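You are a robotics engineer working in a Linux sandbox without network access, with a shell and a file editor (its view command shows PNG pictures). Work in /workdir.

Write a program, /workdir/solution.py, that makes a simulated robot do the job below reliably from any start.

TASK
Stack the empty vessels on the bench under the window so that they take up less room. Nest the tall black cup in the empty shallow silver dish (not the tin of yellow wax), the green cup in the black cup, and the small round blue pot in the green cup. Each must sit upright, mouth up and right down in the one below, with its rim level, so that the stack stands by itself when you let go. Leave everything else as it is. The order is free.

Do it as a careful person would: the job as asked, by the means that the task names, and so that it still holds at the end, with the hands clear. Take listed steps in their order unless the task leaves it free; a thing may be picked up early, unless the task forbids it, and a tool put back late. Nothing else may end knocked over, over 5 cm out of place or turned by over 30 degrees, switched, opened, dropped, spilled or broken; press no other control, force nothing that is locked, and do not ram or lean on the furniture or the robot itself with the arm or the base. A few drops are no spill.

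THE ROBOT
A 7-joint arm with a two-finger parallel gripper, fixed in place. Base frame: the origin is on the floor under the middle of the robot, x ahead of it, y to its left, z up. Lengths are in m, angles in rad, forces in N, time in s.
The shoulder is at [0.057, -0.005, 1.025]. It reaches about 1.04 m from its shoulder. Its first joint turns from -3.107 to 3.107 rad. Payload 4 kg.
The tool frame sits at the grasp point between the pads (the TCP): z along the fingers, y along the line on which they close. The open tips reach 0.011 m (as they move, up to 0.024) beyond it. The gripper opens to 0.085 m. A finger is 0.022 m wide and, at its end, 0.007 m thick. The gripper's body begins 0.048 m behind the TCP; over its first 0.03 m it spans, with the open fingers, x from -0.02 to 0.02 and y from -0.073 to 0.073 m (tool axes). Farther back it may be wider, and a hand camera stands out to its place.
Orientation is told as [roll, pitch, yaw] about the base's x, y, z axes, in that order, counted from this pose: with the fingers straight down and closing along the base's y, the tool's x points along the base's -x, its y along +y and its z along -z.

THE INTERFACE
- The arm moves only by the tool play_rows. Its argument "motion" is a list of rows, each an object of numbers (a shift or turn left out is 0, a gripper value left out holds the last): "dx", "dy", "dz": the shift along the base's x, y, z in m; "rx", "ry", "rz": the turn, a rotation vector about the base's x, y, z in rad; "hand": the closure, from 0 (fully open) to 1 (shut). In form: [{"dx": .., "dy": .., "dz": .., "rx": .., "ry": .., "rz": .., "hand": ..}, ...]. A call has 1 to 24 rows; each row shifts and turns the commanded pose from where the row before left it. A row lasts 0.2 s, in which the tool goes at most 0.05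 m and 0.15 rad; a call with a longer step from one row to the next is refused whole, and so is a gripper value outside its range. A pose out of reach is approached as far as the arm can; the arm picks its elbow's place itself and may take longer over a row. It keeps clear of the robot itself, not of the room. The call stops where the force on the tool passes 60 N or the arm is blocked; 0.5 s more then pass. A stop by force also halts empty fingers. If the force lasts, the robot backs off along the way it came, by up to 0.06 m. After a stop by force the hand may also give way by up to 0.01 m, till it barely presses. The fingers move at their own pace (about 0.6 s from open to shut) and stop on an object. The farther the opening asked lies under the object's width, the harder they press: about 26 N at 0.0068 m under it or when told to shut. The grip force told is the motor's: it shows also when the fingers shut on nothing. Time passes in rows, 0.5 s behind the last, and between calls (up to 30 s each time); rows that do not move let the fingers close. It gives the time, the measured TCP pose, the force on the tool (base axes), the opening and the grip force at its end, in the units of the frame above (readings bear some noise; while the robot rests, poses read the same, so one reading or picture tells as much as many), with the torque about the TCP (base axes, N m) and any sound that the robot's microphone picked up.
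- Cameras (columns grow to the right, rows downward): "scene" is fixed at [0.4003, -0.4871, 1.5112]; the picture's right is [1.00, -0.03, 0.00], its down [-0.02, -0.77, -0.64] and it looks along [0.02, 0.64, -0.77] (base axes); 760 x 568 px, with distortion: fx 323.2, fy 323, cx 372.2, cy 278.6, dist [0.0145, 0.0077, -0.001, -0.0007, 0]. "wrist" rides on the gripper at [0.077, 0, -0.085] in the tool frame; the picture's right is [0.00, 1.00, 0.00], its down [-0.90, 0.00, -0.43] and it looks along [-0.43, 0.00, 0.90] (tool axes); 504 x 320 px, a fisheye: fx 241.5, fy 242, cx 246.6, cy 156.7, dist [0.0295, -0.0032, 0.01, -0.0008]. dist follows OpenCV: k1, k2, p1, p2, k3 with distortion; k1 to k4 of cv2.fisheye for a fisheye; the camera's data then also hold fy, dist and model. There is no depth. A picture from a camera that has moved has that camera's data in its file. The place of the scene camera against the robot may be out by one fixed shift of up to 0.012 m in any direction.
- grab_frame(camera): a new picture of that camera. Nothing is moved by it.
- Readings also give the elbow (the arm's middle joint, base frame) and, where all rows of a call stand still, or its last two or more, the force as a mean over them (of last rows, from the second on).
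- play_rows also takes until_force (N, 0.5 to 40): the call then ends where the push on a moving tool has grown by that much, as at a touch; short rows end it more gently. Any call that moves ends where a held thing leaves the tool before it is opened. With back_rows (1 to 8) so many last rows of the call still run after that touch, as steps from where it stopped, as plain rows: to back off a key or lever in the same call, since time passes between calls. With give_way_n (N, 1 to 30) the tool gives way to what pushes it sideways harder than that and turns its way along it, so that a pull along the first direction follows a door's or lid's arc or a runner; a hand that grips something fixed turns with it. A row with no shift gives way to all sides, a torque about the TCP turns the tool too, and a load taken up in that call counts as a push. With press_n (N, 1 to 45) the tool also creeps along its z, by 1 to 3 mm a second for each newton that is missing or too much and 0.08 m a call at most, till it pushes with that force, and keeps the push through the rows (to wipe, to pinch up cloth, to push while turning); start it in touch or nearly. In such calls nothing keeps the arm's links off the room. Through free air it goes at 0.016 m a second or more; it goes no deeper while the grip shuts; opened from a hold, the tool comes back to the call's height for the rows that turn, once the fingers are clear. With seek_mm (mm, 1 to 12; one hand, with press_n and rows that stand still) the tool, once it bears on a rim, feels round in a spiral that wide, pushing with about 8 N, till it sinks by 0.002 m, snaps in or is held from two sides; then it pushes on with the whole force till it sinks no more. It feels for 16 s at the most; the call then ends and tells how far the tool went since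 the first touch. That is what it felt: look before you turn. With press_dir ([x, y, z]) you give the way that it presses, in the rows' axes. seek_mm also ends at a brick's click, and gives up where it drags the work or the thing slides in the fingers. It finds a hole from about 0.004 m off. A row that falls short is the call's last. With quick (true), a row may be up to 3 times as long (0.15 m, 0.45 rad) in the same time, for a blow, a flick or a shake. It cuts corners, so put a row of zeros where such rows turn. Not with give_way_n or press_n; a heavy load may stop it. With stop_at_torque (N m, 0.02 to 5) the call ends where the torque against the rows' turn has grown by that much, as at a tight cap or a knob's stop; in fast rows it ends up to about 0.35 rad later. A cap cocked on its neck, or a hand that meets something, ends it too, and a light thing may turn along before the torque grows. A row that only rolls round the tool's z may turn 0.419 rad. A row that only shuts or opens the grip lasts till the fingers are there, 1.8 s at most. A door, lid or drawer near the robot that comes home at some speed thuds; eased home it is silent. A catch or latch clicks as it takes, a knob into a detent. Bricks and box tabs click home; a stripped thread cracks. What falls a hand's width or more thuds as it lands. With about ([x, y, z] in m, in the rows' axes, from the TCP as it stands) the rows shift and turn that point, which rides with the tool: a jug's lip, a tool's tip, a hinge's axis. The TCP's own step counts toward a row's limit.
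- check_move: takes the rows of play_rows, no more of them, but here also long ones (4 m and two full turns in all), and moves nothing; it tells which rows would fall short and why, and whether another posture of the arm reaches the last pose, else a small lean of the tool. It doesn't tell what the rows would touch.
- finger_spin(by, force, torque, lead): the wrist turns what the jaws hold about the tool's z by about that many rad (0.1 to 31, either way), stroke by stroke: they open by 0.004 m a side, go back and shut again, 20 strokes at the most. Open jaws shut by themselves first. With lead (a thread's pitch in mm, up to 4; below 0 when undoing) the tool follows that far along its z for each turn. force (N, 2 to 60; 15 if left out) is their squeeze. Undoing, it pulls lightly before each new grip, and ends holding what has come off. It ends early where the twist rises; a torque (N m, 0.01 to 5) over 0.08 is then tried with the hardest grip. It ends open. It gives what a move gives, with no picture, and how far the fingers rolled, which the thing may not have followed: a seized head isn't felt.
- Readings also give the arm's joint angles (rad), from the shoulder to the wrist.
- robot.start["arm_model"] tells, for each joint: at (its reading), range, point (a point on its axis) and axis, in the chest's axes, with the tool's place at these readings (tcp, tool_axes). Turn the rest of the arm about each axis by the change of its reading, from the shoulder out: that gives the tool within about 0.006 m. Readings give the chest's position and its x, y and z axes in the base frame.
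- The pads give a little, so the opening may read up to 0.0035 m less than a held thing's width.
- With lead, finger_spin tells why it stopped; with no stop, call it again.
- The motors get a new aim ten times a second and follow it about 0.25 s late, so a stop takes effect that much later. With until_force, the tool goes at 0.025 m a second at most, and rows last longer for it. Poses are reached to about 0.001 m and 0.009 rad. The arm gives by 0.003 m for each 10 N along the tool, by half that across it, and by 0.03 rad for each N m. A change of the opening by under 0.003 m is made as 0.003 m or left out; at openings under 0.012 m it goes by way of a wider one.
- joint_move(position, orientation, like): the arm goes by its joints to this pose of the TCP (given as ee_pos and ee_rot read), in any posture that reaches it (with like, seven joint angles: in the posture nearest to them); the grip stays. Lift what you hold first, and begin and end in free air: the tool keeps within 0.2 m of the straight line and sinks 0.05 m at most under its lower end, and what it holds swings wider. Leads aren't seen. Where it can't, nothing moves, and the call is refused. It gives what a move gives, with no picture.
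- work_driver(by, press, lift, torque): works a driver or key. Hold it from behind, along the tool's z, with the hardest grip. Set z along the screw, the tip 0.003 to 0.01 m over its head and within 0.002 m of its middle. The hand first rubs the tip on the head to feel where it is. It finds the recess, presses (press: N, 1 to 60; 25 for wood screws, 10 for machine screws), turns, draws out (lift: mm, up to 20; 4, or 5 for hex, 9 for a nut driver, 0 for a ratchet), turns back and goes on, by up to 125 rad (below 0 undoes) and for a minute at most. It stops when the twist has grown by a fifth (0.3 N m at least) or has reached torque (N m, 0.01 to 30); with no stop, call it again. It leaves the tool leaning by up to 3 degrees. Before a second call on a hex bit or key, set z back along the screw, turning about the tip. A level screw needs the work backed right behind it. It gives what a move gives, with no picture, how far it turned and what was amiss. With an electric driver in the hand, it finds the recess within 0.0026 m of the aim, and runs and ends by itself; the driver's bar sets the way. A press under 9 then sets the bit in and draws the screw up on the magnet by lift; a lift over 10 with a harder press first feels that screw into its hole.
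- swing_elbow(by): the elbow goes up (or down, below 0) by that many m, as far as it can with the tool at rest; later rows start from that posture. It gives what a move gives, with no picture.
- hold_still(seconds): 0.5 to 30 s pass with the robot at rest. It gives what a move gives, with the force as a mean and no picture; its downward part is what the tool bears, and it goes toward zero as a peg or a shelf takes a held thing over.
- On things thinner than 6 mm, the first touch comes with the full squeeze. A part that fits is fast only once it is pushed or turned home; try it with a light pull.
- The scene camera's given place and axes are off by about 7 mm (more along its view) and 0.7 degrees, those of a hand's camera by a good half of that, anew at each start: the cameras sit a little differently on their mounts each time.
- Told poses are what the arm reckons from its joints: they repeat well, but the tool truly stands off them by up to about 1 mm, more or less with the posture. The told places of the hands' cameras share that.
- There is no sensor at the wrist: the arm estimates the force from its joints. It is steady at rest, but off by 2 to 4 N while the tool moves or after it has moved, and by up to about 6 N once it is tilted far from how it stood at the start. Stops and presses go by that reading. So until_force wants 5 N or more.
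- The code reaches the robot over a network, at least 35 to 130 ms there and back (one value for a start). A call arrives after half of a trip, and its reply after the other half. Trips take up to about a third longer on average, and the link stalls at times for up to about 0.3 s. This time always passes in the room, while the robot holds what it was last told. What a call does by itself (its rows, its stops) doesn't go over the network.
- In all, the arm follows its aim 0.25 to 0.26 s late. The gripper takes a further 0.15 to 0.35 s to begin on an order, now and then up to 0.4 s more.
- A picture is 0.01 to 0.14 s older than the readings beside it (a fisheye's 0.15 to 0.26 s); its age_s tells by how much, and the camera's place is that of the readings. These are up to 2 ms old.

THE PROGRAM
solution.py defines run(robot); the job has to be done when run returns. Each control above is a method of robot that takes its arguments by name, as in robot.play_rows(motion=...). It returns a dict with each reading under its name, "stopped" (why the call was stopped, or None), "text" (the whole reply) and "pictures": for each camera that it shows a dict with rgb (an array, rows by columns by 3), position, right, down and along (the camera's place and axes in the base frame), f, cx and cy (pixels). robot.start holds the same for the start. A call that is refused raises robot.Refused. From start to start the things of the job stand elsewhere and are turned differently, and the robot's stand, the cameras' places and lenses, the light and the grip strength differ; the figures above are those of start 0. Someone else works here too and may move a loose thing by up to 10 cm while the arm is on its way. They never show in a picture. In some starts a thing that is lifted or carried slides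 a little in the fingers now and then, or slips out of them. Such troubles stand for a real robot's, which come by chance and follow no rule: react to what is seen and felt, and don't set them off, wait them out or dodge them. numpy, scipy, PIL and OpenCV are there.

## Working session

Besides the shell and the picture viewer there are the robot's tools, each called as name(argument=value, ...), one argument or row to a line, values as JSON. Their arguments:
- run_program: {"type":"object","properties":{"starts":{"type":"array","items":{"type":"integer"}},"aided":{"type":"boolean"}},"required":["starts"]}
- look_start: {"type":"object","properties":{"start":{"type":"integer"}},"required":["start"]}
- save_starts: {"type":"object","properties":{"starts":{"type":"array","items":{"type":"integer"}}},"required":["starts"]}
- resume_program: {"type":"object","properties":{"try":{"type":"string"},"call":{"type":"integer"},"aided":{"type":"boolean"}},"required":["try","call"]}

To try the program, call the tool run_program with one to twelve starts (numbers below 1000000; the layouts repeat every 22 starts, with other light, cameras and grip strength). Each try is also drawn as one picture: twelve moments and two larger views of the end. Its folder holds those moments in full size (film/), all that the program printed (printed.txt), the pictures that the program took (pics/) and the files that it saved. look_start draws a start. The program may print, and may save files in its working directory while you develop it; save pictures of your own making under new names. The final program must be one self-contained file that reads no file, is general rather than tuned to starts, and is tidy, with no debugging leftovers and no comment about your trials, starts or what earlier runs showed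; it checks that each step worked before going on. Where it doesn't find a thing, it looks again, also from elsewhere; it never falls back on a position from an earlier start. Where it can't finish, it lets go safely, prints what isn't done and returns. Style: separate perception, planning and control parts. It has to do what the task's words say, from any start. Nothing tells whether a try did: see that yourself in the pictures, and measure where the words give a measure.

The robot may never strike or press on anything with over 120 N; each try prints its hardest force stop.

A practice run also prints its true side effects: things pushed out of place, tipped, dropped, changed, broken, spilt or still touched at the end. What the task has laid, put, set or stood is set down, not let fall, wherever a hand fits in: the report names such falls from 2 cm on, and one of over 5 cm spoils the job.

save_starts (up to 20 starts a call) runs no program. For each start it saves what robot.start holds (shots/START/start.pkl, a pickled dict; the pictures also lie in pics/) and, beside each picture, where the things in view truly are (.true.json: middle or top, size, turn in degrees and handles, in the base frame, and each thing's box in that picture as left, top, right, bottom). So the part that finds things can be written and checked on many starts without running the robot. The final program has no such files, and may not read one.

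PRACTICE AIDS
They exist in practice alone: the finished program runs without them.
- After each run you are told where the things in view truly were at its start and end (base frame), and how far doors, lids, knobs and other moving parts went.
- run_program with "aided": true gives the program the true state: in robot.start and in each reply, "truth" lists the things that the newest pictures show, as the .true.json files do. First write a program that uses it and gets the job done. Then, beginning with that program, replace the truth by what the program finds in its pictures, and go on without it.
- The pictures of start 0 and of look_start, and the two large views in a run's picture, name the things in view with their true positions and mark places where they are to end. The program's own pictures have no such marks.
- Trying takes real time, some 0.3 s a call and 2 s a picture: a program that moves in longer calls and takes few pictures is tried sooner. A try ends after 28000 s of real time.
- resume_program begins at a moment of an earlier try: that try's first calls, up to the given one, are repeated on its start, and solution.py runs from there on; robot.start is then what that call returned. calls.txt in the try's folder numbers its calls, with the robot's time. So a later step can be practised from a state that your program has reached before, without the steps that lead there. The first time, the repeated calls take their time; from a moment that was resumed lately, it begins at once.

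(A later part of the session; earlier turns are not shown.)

run_program(
  starts=[3000,3001,3002,3003,3004,3005,3006,3007,3008,3009,3010,3011],
)

```text
start 3000: the program ran to its end; ended at 123 s after 91 calls; force stops 0; side effects: none; picture: runs/053_start3000/film.png
truly, at the start (base frame, m): mixing cup middle [0.403, 0.197, 0.955], turned 100.0 degrees; hard oil dish middle [0.565, 0.023, 0.918], turned 96.0 degrees; plaster cup middle [0.483, -0.12, 0.945], turned -7.0 degrees; back box middle [0.474, -0.308, 0.923], turned -129.0 degrees; mixer paddle middle [0.63, 0.25, 1.172], turned to 0.0 degrees (shut 0.0, open 360.0); filler mixer head middle [0.659, 0.25, 1.394], slid to 0.0 (shut 0.0, open 0.17); paint shaker timer dial middle [0.51, 0.682, 1.075], turned to 0.0 degrees (shut 0.0, open 120.0); paint shaker stop button middle [0.516, 0.658, 0.99], slid to -0.0 (shut 0.0, open 0.003)
truly, at the end (base frame, m): mixing cup middle [0.566, 0.02, 0.959], turned 81.0 degrees; hard oil dish middle [0.565, 0.022, 0.918], turned 96.0 degrees; plaster cup middle [0.566, 0.02, 0.969], turned 4.0 degrees; back box middle [0.566, 0.022, 0.951], turned -124.0 degrees; oil brush middle [0.64, -0.19, 0.908], turned -86.0 degrees; mixer paddle middle [0.63, 0.25, 1.172], turned to 0.0 degrees (shut 0.0, open 360.0); filler mixer speed dial middle [0.72, 0.172, 0.98], turned to 0.0 degrees (shut 0.0, open 150.0)
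truly, parts that move: mixer paddle turns from 0 (shut) to 360 (open) degrees: 0 at the start, 0 to 0 on the way, 0 at the end; filler mixer head slides from 0 (shut) to 170 (open) mm: 0 at the start, 0 to 0 on the way, 0 at the end; paint shaker timer dial turns from 0 (shut) to 120 (open) degrees: 0 at the start, 0 to 0 on the way, 0 at the end; paint shaker stop button slides from 0 (shut) to 3 (open) mm: -0 at the start, -0 to -0 on the way, -0 at the end; filler mixer speed dial turns from 0 (shut) to 150 (open) degrees: 0 at the start, 0 to 0 on the way, 0 at the end; glass cleaner spray trigger turns from 0 (shut) to 20 (open) degrees: -0 at the start, -0 to -0 on the way, -0 at the end
Trying again: the fingers missed the green cup.
Done: the black cup in the silver dish.
Done: the green cup in the black cup.
Done: the blue pot in the green cup.

start 3001: the program ran to its end; ended at 126 s after 85 calls; force stops 0; side effects: none; picture: runs/053_start3001/film.png
truly, at the start (base frame, m): mixing cup middle [0.487, 0.433, 0.955], turned -52.0 degrees; hard oil dish middle [0.356, 0.108, 0.918], turned 17.0 degrees; plaster cup middle [0.463, -0.099, 0.945], turned 175.0 degrees; back box middle [0.357, -0.343, 0.923], turned 62.0 degrees; mixer paddle middle [0.58, 0.25, 1.172], turned to 0.0 degrees (shut 0.0, open 360.0); oil brush middle [0.59, -0.19, 0.908], turned -86.0 degrees; filler mixer head middle [0.609, 0.25, 1.394], slid to 0.0 (shut 0.0, open 0.17); filler mixer speed dial middle [0.67, 0.172, 0.98], turned to 0.0 degrees (shut 0.0, open 150.0)
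truly, at the end (base frame, m): mixing cup middle [0.354, 0.108, 0.959], turned 42.0 degrees; hard oil dish middle [0.356, 0.109, 0.918], turned 17.0 degrees; plaster cup middle [0.353, 0.108, 0.969], turned -138.0 degrees; back box middle [0.35, 0.111, 0.951], turned 80.0 degrees; mixer paddle middle [0.58, 0.25, 1.172], turned to 0.0 degrees (shut 0.0, open 360.0); filler mixer speed dial middle [0.67, 0.172, 0.98], turned to 0.0 degrees (shut 0.0, open 150.0); oil brush middle [0.59, -0.19, 0.908], turned -86.0 degrees; filler mixer head middle [0.609, 0.25, 1.394], slid to 0.0 (shut 0.0, open 0.17)
truly, parts that move: mixer paddle turns from 0 (shut) to 360 (open) degrees: 0 at the start, 0 to 0 on the way, 0 at the end; filler mixer head slides from 0 (shut) to 170 (open) mm: 0 at the start, 0 to 0 on the way, 0 at the end; filler mixer speed dial turns from 0 (shut) to 150 (open) degrees: 0 at the start, 0 to 0 on the way, 0 at the end; paint shaker timer dial turns from 0 (shut) to 120 (open) degrees: 0 at the start, 0 to 0 on the way, 0 at the end; paint shaker stop button slides from 0 (shut) to 3 (open) mm: -0 at the start, -0 to -0 on the way, -0 at the end; paint shaker start button slides from 0 (shut) to 3 (open) mm: -0 at the start, -0 to -0 on the way, -0 at the end; paint shaker door turns from 0 (shut) to 110 (open) degrees: 0 at the start, 0 to 0 on the way, 0 at the end; glass cleaner spray trigger turns from 0 (shut) to 20 (open) degrees: -0 at the start, -0 to -0 on the way, -0 at the end
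Done: the black cup in the silver dish.
Done: the green cup in the black cup.
Done: the blue pot in the green cup.

start 3002: the program ran to its end; ended at 94 s after 72 calls; force stops 0; side effects: none; picture: runs/053_start3002/film.png
truly, at the start (base frame, m): mixing cup middle [0.301, 0.399, 0.955], turned -160.0 degrees; hard oil dish middle [0.392, 0.247, 0.918], turned 17.0 degrees; plaster cup middle [0.469, 0.115, 0.945], turned -122.0 degrees; back box middle [0.542, -0.086, 0.923], turned 158.0 degrees; oil brush middle [0.552, 0.283, 0.908], turned -41.0 degrees; wax sponge middle [0.707, 0.127, 0.916]
truly, at the end (base frame, m): mixing cup middle [0.395, 0.24, 0.959], turned 180.0 degrees; hard oil dish middle [0.393, 0.242, 0.918], turned 20.0 degrees; plaster cup middle [0.395, 0.241, 0.969], turned -103.0 degrees; back box middle [0.396, 0.241, 0.951], turned -145.0 degrees; oil brush middle [0.552, 0.283, 0.908], turned -41.0 degrees; wax sponge middle [0.707, 0.127, 0.916]; mixer paddle middle [0.233, 0.587, 1.172], turned to 0.0 degrees (shut 0.0, open 360.0); filler mixer speed dial middle [0.352, 0.595, 0.98], turned to 0.0 degrees (shut 0.0, open 150.0)
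truly, parts that move: mixer paddle turns from 0 (shut) to 360 (open) degrees: 0 at the start, 0 to 0 on the way, 0 at the end; filler mixer head slides from 0 (shut) to 170 (open) mm: 0 at the start, 0 to 0 on the way, 0 at the end; filler mixer speed dial turns from 0 (shut) to 150 (open) degrees: 0 at the start, 0 to 0 on the way, 0 at the end; glass cleaner spray trigger turns from 0 (shut) to 20 (open) degrees: -0 at the start, -0 to -0 on the way, -0 at the end
Done: the black cup in the silver dish.
Done: the green cup in the black cup.
Done: the blue pot in the green cup.

start 3003: the program ran to its end; ended at 122 s after 78 calls; force stops 0; side effects: none; picture: runs/053_start3003/film.png
truly, at the start (base frame, m): mixing cup middle [0.355, 0.257, 0.955], turned -95.0 degrees; hard oil dish middle [0.487, 0.051, 0.918], turned -109.0 degrees; plaster cup middle [0.425, -0.217, 0.945], turned 83.0 degrees; back box middle [0.363, -0.424, 0.923], turned -80.0 degrees; mixer paddle middle [0.58, 0.25, 1.172], turned to 0.0 degrees (shut 0.0, open 360.0); filler mixer head middle [0.609, 0.25, 1.394], slid to 0.0 (shut 0.0, open 0.17); filler mixer speed dial middle [0.67, 0.172, 0.98], turned to 0.0 degrees (shut 0.0, open 150.0); oil brush middle [0.59, -0.19, 0.908], turned -86.0 degrees
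truly, at the end (base frame, m): mixing cup middle [0.484, 0.052, 0.959], turned -94.0 degrees; hard oil dish middle [0.486, 0.052, 0.918], turned -109.0 degrees; plaster cup middle [0.484, 0.052, 0.969], turned 138.0 degrees; back box middle [0.485, 0.053, 0.951], turned -17.0 degrees; mixer paddle middle [0.58, 0.25, 1.172], turned to 0.0 degrees (shut 0.0, open 360.0); oil brush middle [0.59, -0.19, 0.908], turned -86.0 degrees; filler mixer speed dial middle [0.67, 0.172, 0.98], turned to 0.0 degrees (shut 0.0, open 150.0); open wax tin middle [0.75, -0.129, 0.914], turned -90.0 degrees
truly, parts that move: mixer paddle turns from 0 (shut) to 360 (open) degrees: 0 at the start, 0 to 0 on the way, 0 at the end; filler mixer head slides from 0 (shut) to 170 (open) mm: 0 at the start, 0 to 0 on the way, 0 at the end; filler mixer speed dial turns from 0 (shut) to 150 (open) degrees: 0 at the start, 0 to 0 on the way, 0 at the end; glass cleaner spray trigger turns from 0 (shut) to 20 (open) degrees: -0 at the start, -0 to -0 on the way, -0 at the end
Done: the black cup in the silver dish.
Done: the green cup in the black cup.
Done: the blue pot in the green cup.

start 3004: the program ran to its end; ended at 135 s after 105 calls; force stops 0; side effects: none; picture: runs/053_start3004/film.png
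truly, at the start (base frame, m): mixing cup middle [0.306, 0.388, 0.955], turned 80.0 degrees; hard oil dish middle [0.395, 0.225, 0.918], turned 21.0 degrees; plaster cup middle [0.547, 0.13, 0.945], turned 30.0 degrees; back box middle [0.692, 0.058, 0.923], turned 147.0 degrees
truly, at the end (base frame, m): mixing cup middle [0.396, 0.221, 0.959], turned 51.0 degrees; hard oil dish middle [0.395, 0.224, 0.918], turned 22.0 degrees; plaster cup middle [0.395, 0.221, 0.969], turned 51.0 degrees; back box middle [0.395, 0.222, 0.951], turned 173.0 degrees; oil brush middle [0.587, 0.318, 0.908], turned -41.0 degrees
truly, parts that move: mixer paddle turns from 0 (shut) to 360 (open) degrees: 0 at the start, 0 to 0 on the way, 0 at the end; filler mixer head slides from 0 (shut) to 170 (open) mm: 0 at the start, 0 to 0 on the way, 0 at the end; glass cleaner spray trigger turns from 0 (shut) to 20 (open) degrees: -0 at the start, -0 to -0 on the way, -0 at the end; filler mixer speed dial turns from 0 (shut) to 150 (open) degrees: 0 at the start, 0 to 0 on the way, 0 at the end
Trying again: stopped in row 7: the held thing left the tool; the commanded pose is now the measured one.
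Done: the black cup in the silver dish.
Done: the green cup in the black cup.
Done: the blue pot in the green cup.

start 3005: the program ran to its end; ended at 105 s after 73 calls; force stops 0; side effects: none; picture: runs/053_start3005/film.png
truly, at the start (base frame, m): mixing cup middle [0.438, 0.232, 0.955], turned 112.0 degrees; hard oil dish middle [0.413, 0.009, 0.918], turned -22.0 degrees; plaster cup middle [0.52, -0.289, 0.945], turned 7.0 degrees; back box middle [0.525, -0.456, 0.923], turned 28.0 degrees; oil brush middle [0.64, -0.19, 0.908], turned -86.0 degrees
truly, at the end (base frame, m): mixing cup middle [0.41, 0.01, 0.959], turned 125.0 degrees; hard oil dish middle [0.413, 0.009, 0.918], turned -22.0 degrees; plaster cup middle [0.41, 0.01, 0.969], turned 48.0 degrees; back box middle [0.413, 0.011, 0.951], turned 101.0 degrees; oil brush middle [0.64, -0.19, 0.908], turned -86.0 degrees; mixer paddle middle [0.63, 0.25, 1.172], turned to 0.0 degrees (shut 0.0, open 360.0); filler mixer speed dial middle [0.72, 0.172, 0.98], turned to 0.0 degrees (shut 0.0, open 150.0)
truly, parts that move: mixer paddle turns from 0 (shut) to 360 (open) degrees: 0 at the start, 0 to 0 on the way, 0 at the end; filler mixer head slides from 0 (shut) to 170 (open) mm: 0 at the start, 0 to 0 on the way, 0 at the end; filler mixer speed dial turns from 0 (shut) to 150 (open) degrees: 0 at the start, 0 to 0 on the way, 0 at the end; glass cleaner spray trigger turns from 0 (shut) to 20 (open) degrees: -0 at the start, -0 to -0 on the way, -0 at the end
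Done: the black cup in the silver dish.
Done: the green cup in the black cup.
Done: the blue pot in the green cup.

start 3006: the program ran to its end; ended at 104 s after 75 calls; force stops 0; side effects: none; picture: runs/053_start3006/film.png
truly, at the start (base frame, m): mixing cup middle [0.443, 0.177, 0.955], turned -10.0 degrees; hard oil dish middle [0.574, 0.01, 0.918], turned -73.0 degrees; plaster cup middle [0.437, -0.173, 0.945], turned 131.0 degrees; back box middle [0.395, -0.383, 0.923], turned 1.0 degrees; mixer paddle middle [0.63, 0.2, 1.172], turned to 0.0 degrees (shut 0.0, open 360.0); oil brush middle [0.64, -0.24, 0.908], turned -86.0 degrees; filler mixer head middle [0.659, 0.2, 1.394], slid to 0.0 (shut 0.0, open 0.17)
truly, at the end (base frame, m): mixing cup middle [0.575, 0.009, 0.959], turned 4.0 degrees; hard oil dish middle [0.575, 0.011, 0.918], turned -73.0 degrees; plaster cup middle [0.574, 0.009, 0.969], turned 159.0 degrees; back box middle [0.574, 0.012, 0.951], turned 44.0 degrees; mixer paddle middle [0.63, 0.2, 1.172], turned to 0.0 degrees (shut 0.0, open 360.0); filler mixer speed dial middle [0.72, 0.122, 0.98], turned to 0.0 degrees (shut 0.0, open 150.0); oil brush middle [0.64, -0.24, 0.908], turned -86.0 degrees
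truly, parts that move: mixer paddle turns from 0 (shut) to 360 (open) degrees: 0 at the start, 0 to 0 on the way, 0 at the end; filler mixer head slides from 0 (shut) to 170 (open) mm: 0 at the start, 0 to 0 on the way, 0 at the end; filler mixer speed dial turns from 0 (shut) to 150 (open) degrees: 0 at the start, 0 to 0 on the way, 0 at the end
Done: the black cup in the silver dish.
Done: the green cup in the black cup.
Done: the blue pot in the green cup.

start 3007: the program ran to its end; ended at 126 s after 87 calls; force stops 0; side effects: none; picture: runs/053_start3007/film.png
truly, at the start (base frame, m): mixing cup middle [0.432, 0.136, 0.955], turned -97.0 degrees; hard oil dish middle [0.464, 0.0, 0.918], turned -180.0 degrees; plaster cup middle [0.418, -0.196, 0.945], turned -73.0 degrees; back box middle [0.472, -0.473, 0.923], turned -25.0 degrees
truly, at the end (base frame, m): mixing cup middle [0.463, 0.002, 0.959], turned -95.0 degrees; hard oil dish middle [0.464, 0.001, 0.918], turned -179.0 degrees; plaster cup middle [0.463, 0.002, 0.969], turned -18.0 degrees; back box middle [0.464, 0.004, 0.951], turned 99.0 degrees; mixer paddle middle [0.63, 0.2, 1.172], turned to 0.0 degrees (shut 0.0, open 360.0); oil brush middle [0.64, -0.24, 0.908], turned -86.0 degrees; filler mixer speed dial middle [0.72, 0.122, 0.98], turned to 0.0 degrees (shut 0.0, open 150.0)
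truly, parts that move: mixer paddle turns from 0 (shut) to 360 (open) degrees: 0 at the start, 0 to 0 on the way, 0 at the end; filler mixer head slides from 0 (shut) to 170 (open) mm: 0 at the start, 0 to 0 on the way, 0 at the end; filler mixer speed dial turns from 0 (shut) to 150 (open) degrees: 0 at the start, 0 to 0 on the way, 0 at the end; glass cleaner spray trigger turns from 0 (shut) to 20 (open) degrees: -0 at the start, -0 to -0 on the way, -0 at the end
Done: the black cup in the silver dish.
Done: the green cup in the black cup.
Done: the blue pot in the green cup.

start 3008: the program ran to its end; ended at 126 s after 91 calls; force stops 0; side effects: none; picture: runs/053_start3008/film.png
truly, at the start (base frame, m): mixing cup middle [0.416, 0.446, 0.955], turned 173.0 degrees; hard oil dish middle [0.361, 0.061, 0.918], turned -40.0 degrees; plaster cup middle [0.374, -0.193, 0.945], turned 56.0 degrees; back box middle [0.322, -0.368, 0.923], turned 4.0 degrees; mixer paddle middle [0.58, 0.25, 1.172], turned to 0.0 degrees (shut 0.0, open 360.0); filler mixer head middle [0.609, 0.25, 1.394], slid to 0.0 (shut 0.0, open 0.17); filler mixer speed dial middle [0.67, 0.172, 0.98], turned to 0.0 degrees (shut 0.0, open 150.0)
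truly, at the end (base frame, m): mixing cup middle [0.361, 0.06, 0.959], turned -148.0 degrees; hard oil dish middle [0.361, 0.062, 0.918], turned -40.0 degrees; plaster cup middle [0.361, 0.06, 0.969], turned 135.0 degrees; back box middle [0.362, 0.062, 0.951], turned 81.0 degrees; mixer paddle middle [0.58, 0.25, 1.172], turned to 0.0 degrees (shut 0.0, open 360.0); filler mixer speed dial middle [0.67, 0.172, 0.98], turned to 0.0 degrees (shut 0.0, open 150.0); oil brush middle [0.59, -0.19, 0.908], turned -86.0 degrees; open wax tin middle [0.75, -0.081, 0.914], turned -90.0 degrees
truly, parts that move: mixer paddle turns from 0 (shut) to 360 (open) degrees: 0 at the start, 0 to 0 on the way, 0 at the end; filler mixer head slides from 0 (shut) to 170 (open) mm: 0 at the start, 0 to 0 on the way, 0 at the end; filler mixer speed dial turns from 0 (shut) to 150 (open) degrees: 0 at the start, 0 to 0 on the way, 0 at the end; paint shaker timer dial turns from 0 (shut) to 120 (open) degrees: 0 at the start, 0 to 0 on the way, 0 at the end; paint shaker stop button slides from 0 (shut) to 3 (open) mm: -0 at the start, -0 to -0 on the way, -0 at the end; paint shaker start button slides from 0 (shut) to 3 (open) mm: -0 at the start, -0 to -0 on the way, -0 at the end; glass cleaner spray trigger turns from 0 (shut) to 20 (open) degrees: -0 at the start, -0 to -0 on the way, -0 at the end
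Trying again: stopped in row 6: the held thing left the tool; the commanded pose is now the measured one.
Done: the black cup in the silver dish.
Done: the green cup in the black cup.
Done: the blue pot in the green cup.

start 3009: the program ran to its end; ended at 150 s after 122 calls; force stops 0; side effects: none; picture: runs/053_start3009/film.png
truly, at the start (base frame, m): mixing cup middle [0.278, 0.291, 0.955], turned 137.0 degrees; hard oil dish middle [0.429, 0.445, 0.918], turned 175.0 degrees; plaster cup middle [0.473, 0.175, 0.945], turned -168.0 degrees; back box middle [0.614, 0.094, 0.923], turned 54.0 degrees
truly, at the end (base frame, m): mixing cup middle [0.43, 0.446, 0.959], turned -156.0 degrees; hard oil dish middle [0.429, 0.445, 0.918], turned 175.0 degrees; plaster cup middle [0.43, 0.446, 0.969], turned -130.0 degrees; back box middle [0.428, 0.444, 0.951], turned 54.0 degrees; mixer paddle middle [0.304, 0.587, 1.172], turned to 0.0 degrees (shut 0.0, open 360.0); oil brush middle [0.622, 0.283, 0.908], turned -41.0 degrees; filler mixer speed dial middle [0.423, 0.595, 0.98], turned to 0.0 degrees (shut 0.0, open 150.0)
truly, parts that move: mixer paddle turns from 0 (shut) to 360 (open) degrees: 0 at the start, 0 to 0 on the way, 0 at the end; filler mixer head slides from 0 (shut) to 170 (open) mm: 0 at the start, 0 to 0 on the way, 0 at the end; filler mixer speed dial turns from 0 (shut) to 150 (open) degrees: 0 at the start, 0 to 0 on the way, 0 at the end; glass cleaner spray trigger turns from 0 (shut) to 20 (open) degrees: -0 at the start, -0 to -0 on the way, -0 at the end
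Trying again: the fingers missed the black cup.
Trying again: the black cup slid to the finger tips.
Trying again: stopped in row 4: the held thing left the tool; the commanded pose is now the measured one.
Trying again: the blue pot slipped out.
Done: the black cup in the silver dish.
Done: the green cup in the black cup.
Done: the blue pot in the green cup.

start 3010: the program ran to its end; ended at 125 s after 88 calls; force stops 0; side effects: none; picture: runs/053_start3010/film.png
truly, at the start (base frame, m): mixing cup middle [0.458, 0.201, 0.955], turned -84.0 degrees; hard oil dish middle [0.526, 0.036, 0.918], turned 63.0 degrees; plaster cup middle [0.55, -0.199, 0.945], turned 50.0 degrees; back box middle [0.555, -0.348, 0.923], turned 80.0 degrees; mixer paddle middle [0.68, 0.25, 1.172], turned to 0.0 degrees (shut 0.0, open 360.0)
truly, at the end (base frame, m): mixing cup middle [0.526, 0.035, 0.959], turned -62.0 degrees; hard oil dish middle [0.526, 0.037, 0.918], turned 63.0 degrees; plaster cup middle [0.526, 0.035, 0.969], turned 92.0 degrees; back box middle [0.529, 0.037, 0.951], turned 123.0 degrees; mixer paddle middle [0.68, 0.25, 1.172], turned to 0.0 degrees (shut 0.0, open 360.0); oil brush middle [0.69, -0.19, 0.908], turned -86.0 degrees; filler mixer speed dial middle [0.77, 0.172, 0.98], turned to 0.0 degrees (shut 0.0, open 150.0)
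truly, parts that move: mixer paddle turns from 0 (shut) to 360 (open) degrees: 0 at the start, 0 to 0 on the way, 0 at the end; filler mixer head slides from 0 (shut) to 170 (open) mm: 0 at the start, 0 to 0 on the way, 0 at the end; filler mixer speed dial turns from 0 (shut) to 150 (open) degrees: 0 at the start, 0 to 0 on the way, 0 at the end; glass cleaner spray trigger turns from 0 (shut) to 20 (open) degrees: -0 at the start, -0 to -0 on the way, -0 at the end
Trying again: the fingers missed the black cup.
Done: the black cup in the silver dish.
Done: the green cup in the black cup.
Done: the blue pot in the green cup.

start 3011: the program ran to its end; ended at 138 s after 104 calls; force stops 0; side effects: none; picture: runs/053_start3011/film.png
truly, at the start (base frame, m): mixing cup middle [0.349, 0.297, 0.955], turned -139.0 degrees; hard oil dish middle [0.493, 0.044, 0.918], turned -41.0 degrees; plaster cup middle [0.455, -0.161, 0.945], turned 111.0 degrees; back box middle [0.342, -0.294, 0.923], turned 162.0 degrees; mixer paddle middle [0.58, 0.25, 1.172], turned to 0.0 degrees (shut 0.0, open 360.0); filler mixer head middle [0.609, 0.25, 1.394], slid to 0.0 (shut 0.0, open 0.17)
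truly, at the end (base frame, m): mixing cup middle [0.493, 0.043, 0.959], turned 56.0 degrees; hard oil dish middle [0.493, 0.044, 0.918], turned -41.0 degrees; plaster cup middle [0.493, 0.044, 0.969], turned 159.0 degrees; back box middle [0.492, 0.047, 0.951], turned -128.0 degrees; mixer paddle middle [0.58, 0.25, 1.172], turned to 0.0 degrees (shut 0.0, open 360.0); oil brush middle [0.59, -0.19, 0.908], turned -86.0 degrees; filler mixer speed dial middle [0.67, 0.172, 0.98], turned to 0.0 degrees (shut 0.0, open 150.0); open wax tin middle [0.75, -0.135, 0.914], turned -90.0 degrees
truly, parts that move: mixer paddle turns from 0 (shut) to 360 (open) degrees: 0 at the start, 0 to 0 on the way, 0 at the end; filler mixer head slides from 0 (shut) to 170 (open) mm: 0 at the start, 0 to 0 on the way, 0 at the end; filler mixer speed dial turns from 0 (shut) to 150 (open) degrees: 0 at the start, 0 to 0 on the way, 0 at the end; paint shaker stop button slides from 0 (shut) to 3 (open) mm: -0 at the start, -0 to -0 on the way, -0 at the end; paint shaker timer dial turns from 0 (shut) to 120 (open) degrees: 0 at the start, 0 to 0 on the way, 0 at the end; paint shaker start button slides from 0 (shut) to 3 (open) mm: -0 at the start, -0 to -0 on the way, -0 at the end
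Trying again: the black cup is not where it was.
Trying again: stopped in row 7: the held thing left the tool; the commanded pose is now the measured one.
Done: the black cup in the silver dish.
Done: the green cup in the black cup.
Done: the blue pot in the green cup.
```

View /workdir/runs/053_start3009/film.png

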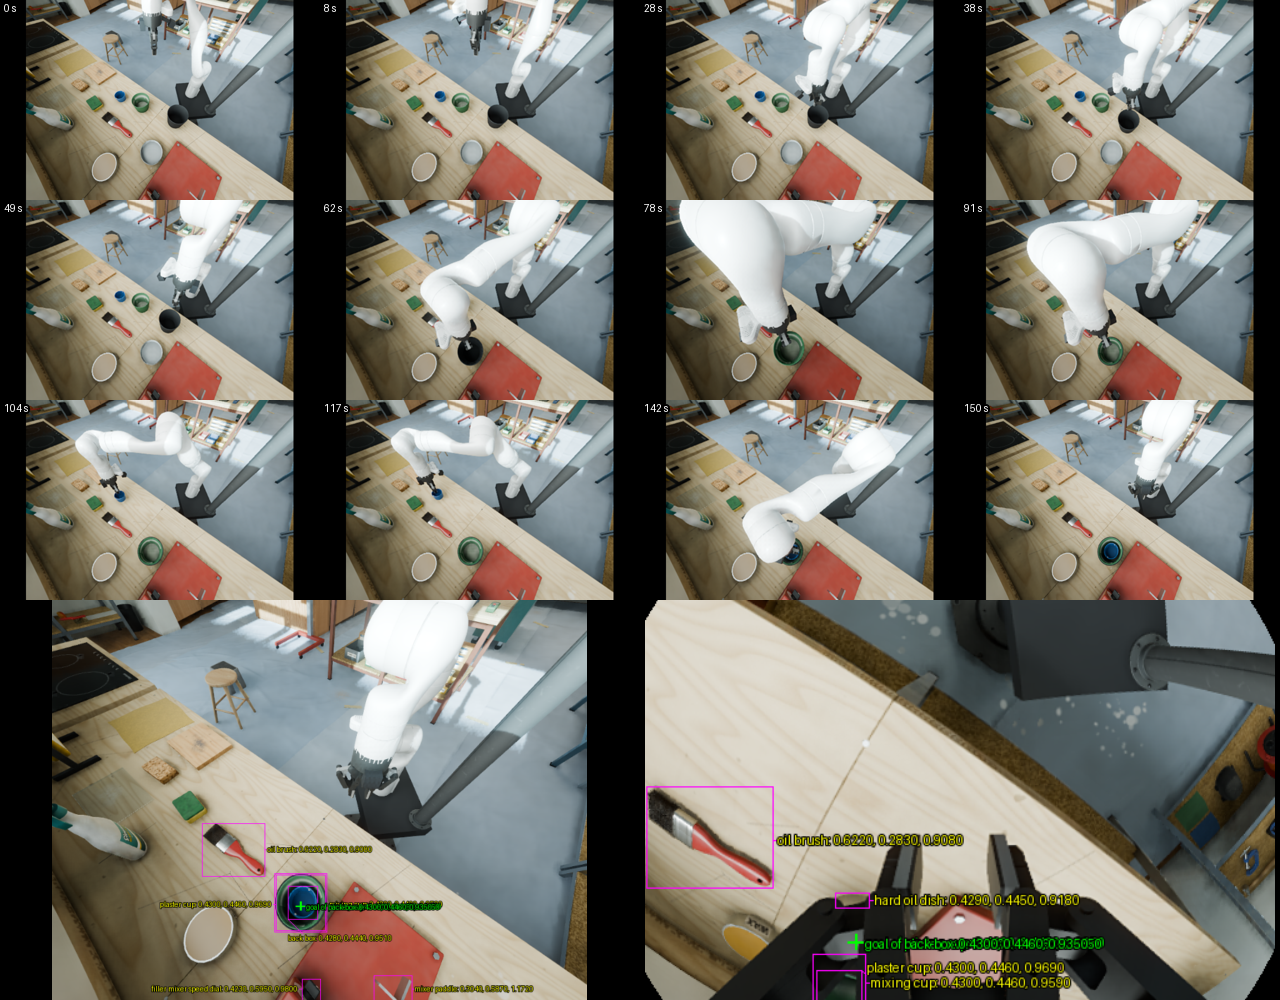

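run_program(
  starts=[3012,3013,3014,3015,3016,3017,3018,3019,3020,3021,3022,3023],
)

```text
start 3012: the program ran to its end; ended at 109 s after 74 calls; force stops 0; side effects: none; picture: runs/054_start3012/film.png
truly, at the start (base frame, m): mixing cup middle [0.107, 0.576, 0.955], turned -70.0 degrees; hard oil dish middle [0.269, 0.392, 0.918], turned -90.0 degrees; plaster cup middle [0.458, 0.332, 0.945], turned -113.0 degrees; back box middle [0.6, 0.141, 0.923], turned 172.0 degrees; mixer paddle middle [0.269, 0.693, 1.172], turned to 0.0 degrees (shut 0.0, open 360.0)
truly, at the end (base frame, m): mixing cup middle [0.272, 0.391, 0.959], turned -42.0 degrees; hard oil dish middle [0.269, 0.393, 0.918], turned -90.0 degrees; plaster cup middle [0.272, 0.391, 0.969], turned -93.0 degrees; back box middle [0.274, 0.396, 0.951], turned -139.0 degrees; oil brush middle [0.587, 0.389, 0.908], turned -41.0 degrees; mixer paddle middle [0.269, 0.693, 1.172], turned to 0.0 degrees (shut 0.0, open 360.0)
truly, parts that move: mixer paddle turns from 0 (shut) to 360 (open) degrees: 0 at the start, 0 to 0 on the way, 0 at the end; filler mixer speed dial turns from 0 (shut) to 150 (open) degrees: 0 at the start, 0 to 0 on the way, 0 at the end; paint shaker stop button slides from 0 (shut) to 3 (open) mm: -0 at the start, -0 to -0 on the way, -0 at the end; paint shaker timer dial turns from 0 (shut) to 120 (open) degrees: 0 at the start, 0 to 0 on the way, 0 at the end; glass cleaner spray trigger turns from 0 (shut) to 20 (open) degrees: -0 at the start, -0 to -0 on the way, -0 at the end
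Done: the black cup in the silver dish.
Done: the green cup in the black cup.
Done: the blue pot in the green cup.

start 3013: the program ran to its end; ended at 119 s after 84 calls; force stops 0; side effects: none; picture: runs/054_start3013/film.png
truly, at the start (base frame, m): mixing cup middle [0.146, 0.495, 0.955], turned 107.0 degrees; hard oil dish middle [0.372, 0.354, 0.918], turned -124.0 degrees; plaster cup middle [0.446, 0.214, 0.945], turned 92.0 degrees; back box middle [0.646, -0.003, 0.923], turned 123.0 degrees
truly, at the end (base frame, m): mixing cup middle [0.37, 0.354, 0.959], turned 110.0 degrees; hard oil dish middle [0.371, 0.354, 0.918], turned -124.0 degrees; plaster cup middle [0.369, 0.354, 0.969], turned 135.0 degrees; back box middle [0.366, 0.355, 0.951], turned 116.0 degrees; mixer paddle middle [0.339, 0.622, 1.172], turned to 0.0 degrees (shut 0.0, open 360.0); oil brush middle [0.658, 0.318, 0.908], turned -41.0 degrees
truly, parts that move: mixer paddle turns from 0 (shut) to 360 (open) degrees: 0 at the start, 0 to 0 on the way, 0 at the end; filler mixer speed dial turns from 0 (shut) to 150 (open) degrees: 0 at the start, 0 to 0 on the way, 0 at the end; paint shaker stop button slides from 0 (shut) to 3 (open) mm: -0 at the start, -0 to -0 on the way, -0 at the end
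Done: the black cup in the silver dish.
Done: the green cup in the black cup.
Done: the blue pot in the green cup.

start 3014: the program ran to its end; ended at 146 s after 104 calls; force stops 0; side effects: none; picture: runs/054_start3014/film.png
truly, at the start (base frame, m): mixing cup middle [0.403, 0.228, 0.955], turned -121.0 degrees; hard oil dish middle [0.527, -0.022, 0.918], turned 0.0 degrees; plaster cup middle [0.412, -0.215, 0.945], turned -74.0 degrees; back box middle [0.375, -0.348, 0.923], turned -123.0 degrees; oil brush middle [0.64, -0.24, 0.908], turned -86.0 degrees; wax sponge middle [0.64, -0.46, 0.916]
truly, at the end (base frame, m): mixing cup middle [0.525, -0.022, 0.959], turned -129.0 degrees; hard oil dish middle [0.527, -0.021, 0.918], turned 0.0 degrees; plaster cup middle [0.525, -0.022, 0.969], turned -52.0 degrees; back box middle [0.527, -0.019, 0.951], turned -145.0 degrees; mixer paddle middle [0.63, 0.2, 1.172], turned to 0.0 degrees (shut 0.0, open 360.0); oil brush middle [0.64, -0.24, 0.908], turned -86.0 degrees; filler mixer speed dial middle [0.72, 0.122, 0.98], turned to 0.0 degrees (shut 0.0, open 150.0)
truly, parts that move: mixer paddle turns from 0 (shut) to 360 (open) degrees: 0 at the start, 0 to 0 on the way, 0 at the end; filler mixer speed dial turns from 0 (shut) to 150 (open) degrees: 0 at the start, 0 to 0 on the way, 0 at the end; paint shaker stop button slides from 0 (shut) to 3 (open) mm: -0 at the start, -0 to -0 on the way, -0 at the end
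Trying again: the fingers missed the blue pot.
Done: the black cup in the silver dish.
Done: the green cup in the black cup.
Done: the blue pot in the green cup.

start 3015: the program ran to its end; ended at 100 s after 80 calls; force stops 0; side effects: none; picture: runs/054_start3015/film.png
truly, at the start (base frame, m): mixing cup middle [0.31, 0.424, 0.955], turned -114.0 degrees; hard oil dish middle [0.247, 0.279, 0.918], turned -46.0 degrees; plaster cup middle [0.433, 0.127, 0.945], turned -121.0 degrees; back box middle [0.585, -0.018, 0.923], turned -47.0 degrees; pencil marked board middle [0.7, -0.134, 0.909], turned -46.0 degrees
truly, at the end (base frame, m): mixing cup middle [0.242, 0.283, 0.959], turned -112.0 degrees; hard oil dish middle [0.244, 0.281, 0.918], turned -45.0 degrees; plaster cup middle [0.242, 0.283, 0.969], turned -61.0 degrees; back box middle [0.239, 0.285, 0.951], turned -52.0 degrees; oil brush middle [0.516, 0.318, 0.908], turned -41.0 degrees
truly, parts that move: mixer paddle turns from 0 (shut) to 360 (open) degrees: 0 at the start, 0 to 0 on the way, 0 at the end; filler mixer speed dial turns from 0 (shut) to 150 (open) degrees: 0 at the start, 0 to 0 on the way, 0 at the end; glass cleaner spray trigger turns from 0 (shut) to 20 (open) degrees: -0 at the start, -0 to -0 on the way, -0 at the end
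Done: the black cup in the silver dish.
Done: the green cup in the black cup.
Done: the blue pot in the green cup.

start 3016: the program ran to its end; ended at 100 s after 70 calls; force stops 0; side effects: none; picture: runs/054_start3016/film.png
truly, at the start (base frame, m): mixing cup middle [0.359, 0.295, 0.955], turned 42.0 degrees; hard oil dish middle [0.467, 0.404, 0.918], turned -31.0 degrees; plaster cup middle [0.67, 0.116, 0.945], turned 40.0 degrees; back box middle [0.689, -0.028, 0.923], turned 105.0 degrees; mixer paddle middle [0.339, 0.622, 1.172], turned to 0.0 degrees (shut 0.0, open 360.0); filler mixer head middle [0.36, 0.643, 1.394], slid to 0.0 (shut 0.0, open 0.17)
truly, at the end (base frame, m): mixing cup middle [0.464, 0.402, 0.959], turned 42.0 degrees; hard oil dish middle [0.466, 0.404, 0.918], turned -31.0 degrees; plaster cup middle [0.464, 0.403, 0.969], turned 68.0 degrees; back box middle [0.464, 0.407, 0.951], turned 160.0 degrees; oil brush middle [0.658, 0.318, 0.908], turned -41.0 degrees
truly, parts that move: mixer paddle turns from 0 (shut) to 360 (open) degrees: 0 at the start, 0 to 0 on the way, 0 at the end; filler mixer head slides from 0 (shut) to 170 (open) mm: 0 at the start, 0 to 0 on the way, 0 at the end; filler mixer speed dial turns from 0 (shut) to 150 (open) degrees: 0 at the start, 0 to 0 on the way, 0 at the end; glass cleaner spray trigger turns from 0 (shut) to 20 (open) degrees: -0 at the start, -0 to -0 on the way, -0 at the end
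Done: the black cup in the silver dish.
Done: the green cup in the black cup.
Done: the blue pot in the green cup.

start 3017: the program ran to its end; ended at 111 s after 79 calls; force stops 0; side effects: none; picture: runs/054_start3017/film.png
truly, at the start (base frame, m): mixing cup middle [0.421, 0.371, 0.955], turned 134.0 degrees; hard oil dish middle [0.384, 0.112, 0.918], turned 8.0 degrees; plaster cup middle [0.432, -0.053, 0.945], turned -73.0 degrees; back box middle [0.379, -0.276, 0.923], turned -153.0 degrees; mixer paddle middle [0.63, 0.3, 1.172], turned to 0.0 degrees (shut 0.0, open 360.0)
truly, at the end (base frame, m): mixing cup middle [0.385, 0.11, 0.959], turned -14.0 degrees; hard oil dish middle [0.384, 0.112, 0.918], turned 8.0 degrees; plaster cup middle [0.385, 0.11, 0.969], turned -40.0 degrees; back box middle [0.381, 0.11, 0.951], turned -105.0 degrees; mixer paddle middle [0.63, 0.3, 1.172], turned to 0.0 degrees (shut 0.0, open 360.0); oil brush middle [0.64, -0.14, 0.908], turned -86.0 degrees
truly, parts that move: mixer paddle turns from 0 (shut) to 360 (open) degrees: 0 at the start, 0 to 0 on the way, 0 at the end; filler mixer head slides from 0 (shut) to 170 (open) mm: 0 at the start, 0 to 0 on the way, 0 at the end; paint shaker stop button slides from 0 (shut) to 3 (open) mm: -0 at the start, -0 to -0 on the way, -0 at the end; filler mixer speed dial turns from 0 (shut) to 150 (open) degrees: 0 at the start, 0 to 0 on the way, 0 at the end; glass cleaner spray trigger turns from 0 (shut) to 20 (open) degrees: -0 at the start, -0 to -0 on the way, -0 at the end
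Done: the black cup in the silver dish.
Done: the green cup in the black cup.
Done: the blue pot in the green cup.

start 3018: the program ran to its end; ended at 122 s after 85 calls; force stops 0; side effects: none; picture: runs/054_start3018/film.png
truly, at the start (base frame, m): mixing cup middle [0.061, 0.641, 0.955], turned 131.0 degrees; hard oil dish middle [0.354, 0.329, 0.918], turned 165.0 degrees; plaster cup middle [0.503, 0.243, 0.945], turned -47.0 degrees; back box middle [0.576, 0.071, 0.923], turned 60.0 degrees; oil brush middle [0.658, 0.318, 0.908], turned -41.0 degrees; mixer paddle middle [0.339, 0.622, 1.172], turned to 0.0 degrees (shut 0.0, open 360.0)
truly, at the end (base frame, m): mixing cup middle [0.352, 0.328, 0.959], turned 149.0 degrees; hard oil dish middle [0.353, 0.329, 0.918], turned 166.0 degrees; plaster cup middle [0.352, 0.328, 0.969], turned -31.0 degrees; back box middle [0.35, 0.326, 0.951], turned 99.0 degrees; mixer paddle middle [0.339, 0.622, 1.172], turned to 0.0 degrees (shut 0.0, open 360.0); oil brush middle [0.658, 0.318, 0.908], turned -41.0 degrees
truly, parts that move: mixer paddle turns from 0 (shut) to 360 (open) degrees: 0 at the start, 0 to 0 on the way, 0 at the end; filler mixer head slides from 0 (shut) to 170 (open) mm: 0 at the start, 0 to 0 on the way, 0 at the end; filler mixer speed dial turns from 0 (shut) to 150 (open) degrees: 0 at the start, 0 to 0 on the way, 0 at the end; paint shaker timer dial turns from 0 (shut) to 120 (open) degrees: 0 at the start, 0 to 0 on the way, 0 at the end; paint shaker stop button slides from 0 (shut) to 3 (open) mm: -0 at the start, -0 to -0 on the way, -0 at the end; paint shaker start button slides from 0 (shut) to 3 (open) mm: -0 at the start, -0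 to -0 on the way, -0 at the end; paint shaker door turns from 0 (shut) to 110 (open) degrees: 0 at the start, 0 to 0 on the way, 0 at the end; glass cleaner spray trigger turns from 0 (shut) to 20 (open) degrees: -0 at the start, -0 to -0 on the way, -0 at the end
Trying again: the fingers missed the black cup.
Done: the black cup in the silver dish.
Done: the green cup in the black cup.
Done: the blue pot in the green cup.

start 3019: the program ran to its end; ended at 106 s after 77 calls; force stops 0; side effects: none; picture: runs/054_start3019/film.png
truly, at the start (base frame, m): mixing cup middle [0.406, 0.197, 0.955], turned -31.0 degrees; hard oil dish middle [0.611, 0.111, 0.918], turned -6.0 degrees; plaster cup middle [0.475, -0.105, 0.945], turned 24.0 degrees; back box middle [0.438, -0.387, 0.923], turned -19.0 degrees; oil brush middle [0.64, -0.14, 0.908], turned -86.0 degrees; mixer paddle middle [0.63, 0.3, 1.172], turned to 0.0 degrees (shut 0.0, open 360.0)
truly, at the end (base frame, m): mixing cup middle [0.611, 0.111, 0.959], turned -46.0 degrees; hard oil dish middle [0.612, 0.112, 0.918], turned -6.0 degrees; plaster cup middle [0.611, 0.111, 0.969], turned 57.0 degrees; back box middle [0.611, 0.112, 0.951], turned 54.0 degrees; oil brush middle [0.64, -0.14, 0.908], turned -86.0 degrees; mixer paddle middle [0.63, 0.3, 1.172], turned to 0.0 degrees (shut 0.0, open 360.0); filler mixer speed dial middle [0.72, 0.222, 0.98], turned to 0.0 degrees (shut 0.0, open 150.0)
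truly, parts that move: mixer paddle turns from 0 (shut) to 360 (open) degrees: 0 at the start, 0 to 0 on the way, 0 at the end; filler mixer head slides from 0 (shut) to 170 (open) mm: 0 at the start, 0 to 0 on the way, 0 at the end; filler mixer speed dial turns from 0 (shut) to 150 (open) degrees: 0 at the start, 0 to 0 on the way, 0 at the end; glass cleaner spray trigger turns from 0 (shut) to 20 (open) degrees: -0 at the start, -0 to -0 on the way, -0 at the end
Done: the black cup in the silver dish.
Done: the green cup in the black cup.
Done: the blue pot in the green cup.

start 3020: the program ran to its end; ended at 105 s after 71 calls; force stops 0; side effects: none; picture: runs/054_start3020/film.png
truly, at the start (base frame, m): mixing cup middle [0.295, 0.394, 0.955], turned -36.0 degrees; hard oil dish middle [0.439, 0.467, 0.918], turned 98.0 degrees; plaster cup middle [0.407, 0.277, 0.945], turned -135.0 degrees; back box middle [0.63, 0.097, 0.923], turned 129.0 degrees; mixer paddle middle [0.269, 0.622, 1.172], turned to 0.0 degrees (shut 0.0, open 360.0); filler mixer head middle [0.289, 0.643, 1.394], slid to 0.0 (shut 0.0, open 0.17)
truly, at the end (base frame, m): mixing cup middle [0.441, 0.465, 0.959], turned -51.0 degrees; hard oil dish middle [0.44, 0.467, 0.918], turned 99.0 degrees; plaster cup middle [0.441, 0.465, 0.969], turned -128.0 degrees; back box middle [0.44, 0.467, 0.951], turned 170.0 degrees; oil brush middle [0.587, 0.318, 0.908], turned -41.0 degrees; mixer paddle middle [0.269, 0.622, 1.172], turned to 0.0 degrees (shut 0.0, open 360.0); filler mixer speed dial middle [0.387, 0.631, 0.98], turned to 0.0 degrees (shut 0.0, open 150.0)
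truly, parts that move: mixer paddle turns from 0 (shut) to 360 (open) degrees: 0 at the start, 0 to 0 on the way, 0 at the end; filler mixer head slides from 0 (shut) to 170 (open) mm: 0 at the start, 0 to 0 on the way, 0 at the end; filler mixer speed dial turns from 0 (shut) to 150 (open) degrees: 0 at the start, 0 to 0 on the way, 0 at the end
Done: the black cup in the silver dish.
Done: the green cup in the black cup.
Done: the blue pot in the green cup.

start 3021: the program ran to its end; ended at 130 s after 87 calls; force stops 0; side effects: none; picture: runs/054_start3021/film.png
truly, at the start (base frame, m): mixing cup middle [0.375, 0.405, 0.955], turned 110.0 degrees; hard oil dish middle [0.371, 0.023, 0.918], turned -172.0 degrees; plaster cup middle [0.343, -0.259, 0.945], turned 110.0 degrees; back box middle [0.39, -0.418, 0.923], turned -94.0 degrees; mixer paddle middle [0.58, 0.25, 1.172], turned to 0.0 degrees (shut 0.0, open 360.0); filler mixer head middle [0.609, 0.25, 1.394], slid to 0.0 (shut 0.0, open 0.17)
truly, at the end (base frame, m): mixing cup middle [0.37, 0.021, 0.959], turned 51.0 degrees; hard oil dish middle [0.371, 0.022, 0.918], turned -172.0 degrees; plaster cup middle [0.37, 0.021, 0.969], turned 154.0 degrees; back box middle [0.374, 0.023, 0.951], turned -48.0 degrees; mixer paddle middle [0.58, 0.25, 1.172], turned to 0.0 degrees (shut 0.0, open 360.0); oil brush middle [0.59, -0.19, 0.908], turned -86.0 degrees; filler mixer speed dial middle [0.67, 0.172, 0.98], turned to 0.0 degrees (shut 0.0, open 150.0); open wax tin middle [0.75, -0.09, 0.914], turned -90.0 degrees
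truly, parts that move: mixer paddle turns from 0 (shut) to 360 (open) degrees: 0 at the start, 0 to 0 on the way, 0 at the end; filler mixer head slides from 0 (shut) to 170 (open) mm: 0 at the start, 0 to 0 on the way, 0 at the end; filler mixer speed dial turns from 0 (shut) to 150 (open) degrees: 0 at the start, 0 to 0 on the way, 0 at the end; paint shaker timer dial turns from 0 (shut) to 120 (open) degrees: 0 at the start, 0 to 0 on the way, 0 at the end; paint shaker stop button slides from 0 (shut) to 3 (open) mm: -0 at the start, -0 to -0 on the way, -0 at the end; paint shaker start button slides from 0 (shut) to 3 (open) mm: -0 at the start, -0 to -0 on the way, -0 at the end; paint shaker door turns from 0 (shut) to 110 (open) degrees: 0 at the start, 0 to 0 on the way, 0 at the end; glass cleaner spray trigger turns from 0 (shut) to 20 (open) degrees: -0 at the start, -0 to -0 on the way, -0 at the end
Trying again: the fingers missed the black cup.
Done: the black cup in the silver dish.
Done: the green cup in the black cup.
Done: the blue pot in the green cup.

start 3022: the program ran to its end; ended at 103 s after 76 calls; force stops 0; side effects: none; picture: runs/054_start3022/film.png
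truly, at the start (base frame, m): mixing cup middle [0.403, 0.197, 0.955], turned 100.0 degrees; hard oil dish middle [0.565, 0.023, 0.918], turned 96.0 degrees; plaster cup middle [0.483, -0.12, 0.945], turned -7.0 degrees; back box middle [0.474, -0.308, 0.923], turned -129.0 degrees; mixer paddle middle [0.63, 0.25, 1.172], turned to 0.0 degrees (shut 0.0, open 360.0); filler mixer head middle [0.659, 0.25, 1.394], slid to 0.0 (shut 0.0, open 0.17); filler mixer speed dial middle [0.72, 0.172, 0.98], turned to 0.0 degrees (shut 0.0, open 150.0)
truly, at the end (base frame, m): mixing cup middle [0.563, 0.024, 0.959], turned 90.0 degrees; hard oil dish middle [0.565, 0.024, 0.918], turned 96.0 degrees; plaster cup middle [0.562, 0.024, 0.969], turned 13.0 degrees; back box middle [0.563, 0.028, 0.951], turned -124.0 degrees; mixer paddle middle [0.63, 0.25, 1.172], turned to 0.0 degrees (shut 0.0, open 360.0); oil brush middle [0.64, -0.19, 0.908], turned -86.0 degrees; filler mixer speed dial middle [0.72, 0.172, 0.98], turned to 0.0 degrees (shut 0.0, open 150.0)
truly, parts that move: mixer paddle turns from 0 (shut) to 360 (open) degrees: 0 at the start, 0 to 0 on the way, 0 at the end; filler mixer head slides from 0 (shut) to 170 (open) mm: 0 at the start, 0 to 0 on the way, 0 at the end; filler mixer speed dial turns from 0 (shut) to 150 (open) degrees: 0 at the start, 0 to 0 on the way, 0 at the end; glass cleaner spray trigger turns from 0 (shut) to 20 (open) degrees: -0 at the start, -0 to -0 on the way, -0 at the end
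Done: the black cup in the silver dish.
Done: the green cup in the black cup.
Done: the blue pot in the green cup.

start 3023: the program ran to its end; ended at 129 s after 96 calls; force stops 0; side effects: none; picture: runs/054_start3023/film.png
truly, at the start (base frame, m): mixing cup middle [0.487, 0.433, 0.955], turned -52.0 degrees; hard oil dish middle [0.356, 0.108, 0.918], turned 17.0 degrees; plaster cup middle [0.463, -0.099, 0.945], turned 175.0 degrees; back box middle [0.357, -0.343, 0.923], turned 62.0 degrees; mixer paddle middle [0.58, 0.25, 1.172], turned to 0.0 degrees (shut 0.0, open 360.0); oil brush middle [0.59, -0.19, 0.908], turned -86.0 degrees; filler mixer head middle [0.609, 0.25, 1.394], slid to 0.0 (shut 0.0, open 0.17); filler mixer speed dial middle [0.67, 0.172, 0.98], turned to 0.0 degrees (shut 0.0, open 150.0)
truly, at the end (base frame, m): mixing cup middle [0.356, 0.108, 0.959], turned 53.0 degrees; hard oil dish middle [0.356, 0.108, 0.918], turned 17.0 degrees; plaster cup middle [0.356, 0.108, 0.969], turned -152.0 degrees; back box middle [0.353, 0.111, 0.951], turned 70.0 degrees; mixer paddle middle [0.58, 0.25, 1.172], turned to 0.0 degrees (shut 0.0, open 360.0); filler mixer speed dial middle [0.67, 0.172, 0.98], turned to 0.0 degrees (shut 0.0, open 150.0); oil brush middle [0.59, -0.19, 0.908], turned -86.0 degrees; filler mixer head middle [0.609, 0.25, 1.394], slid to 0.0 (shut 0.0, open 0.17)
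truly, parts that move: mixer paddle turns from 0 (shut) to 360 (open) degrees: 0 at the start, 0 to 0 on the way, 0 at the end; filler mixer head slides from 0 (shut) to 170 (open) mm: 0 at the start, 0 to 0 on the way, 0 at the end; filler mixer speed dial turns from 0 (shut) to 150 (open) degrees: 0 at the start, 0 to 0 on the way, 0 at the end; paint shaker timer dial turns from 0 (shut) to 120 (open) degrees: 0 at the start, 0 to 0 on the way, 0 at the end; paint shaker stop button slides from 0 (shut) to 3 (open) mm: -0 at the start, -0 to -0 on the way, -0 at the end; paint shaker door turns from 0 (shut) to 110 (open) degrees: 0 at the start, 0 to 0 on the way, 0 at the end; glass cleaner spray trigger turns from 0 (shut) to 20 (open) degrees: -0 at the start, -0 to -0 on the way, -0 at the end
Trying again: stopped in row 6: the held thing left the tool; the commanded pose is now the measured one.
Done: the black cup in the silver dish.
Done: the green cup in the black cup.
Done: the blue pot in the green cup.
```

```bash
cd /workdir && grep -n "line_up\|def place\|take_home" dev/wrap.py dev/exp10.py dev/exp9.py; (cat dev/main.py dev/wrap.py dev/exp10.py; echo "SEED=3; WHICH=(BLACK,GREEN)") > solution.py && python3 -c "import solution" && echo ok
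```

```text
dev/wrap.py:66:for _n in ('survey', 'inspect', 'pick', 'place', 'let_go', 'recover', 'settle', 'work_down', 'stand_up', 'right', 'set_down', 'take_home'): _meth(_n)
dev/exp10.py:27:_th = Job.take_home
dev/exp10.py:30:    print(f"  take_home cost {cost:.1f} pitch {p.pitch:.2f} wrist {p.yaw - bearing(p.position) - math.pi:.2f}")
dev/exp10.py:33:Job.take_home = _th2
ok
```

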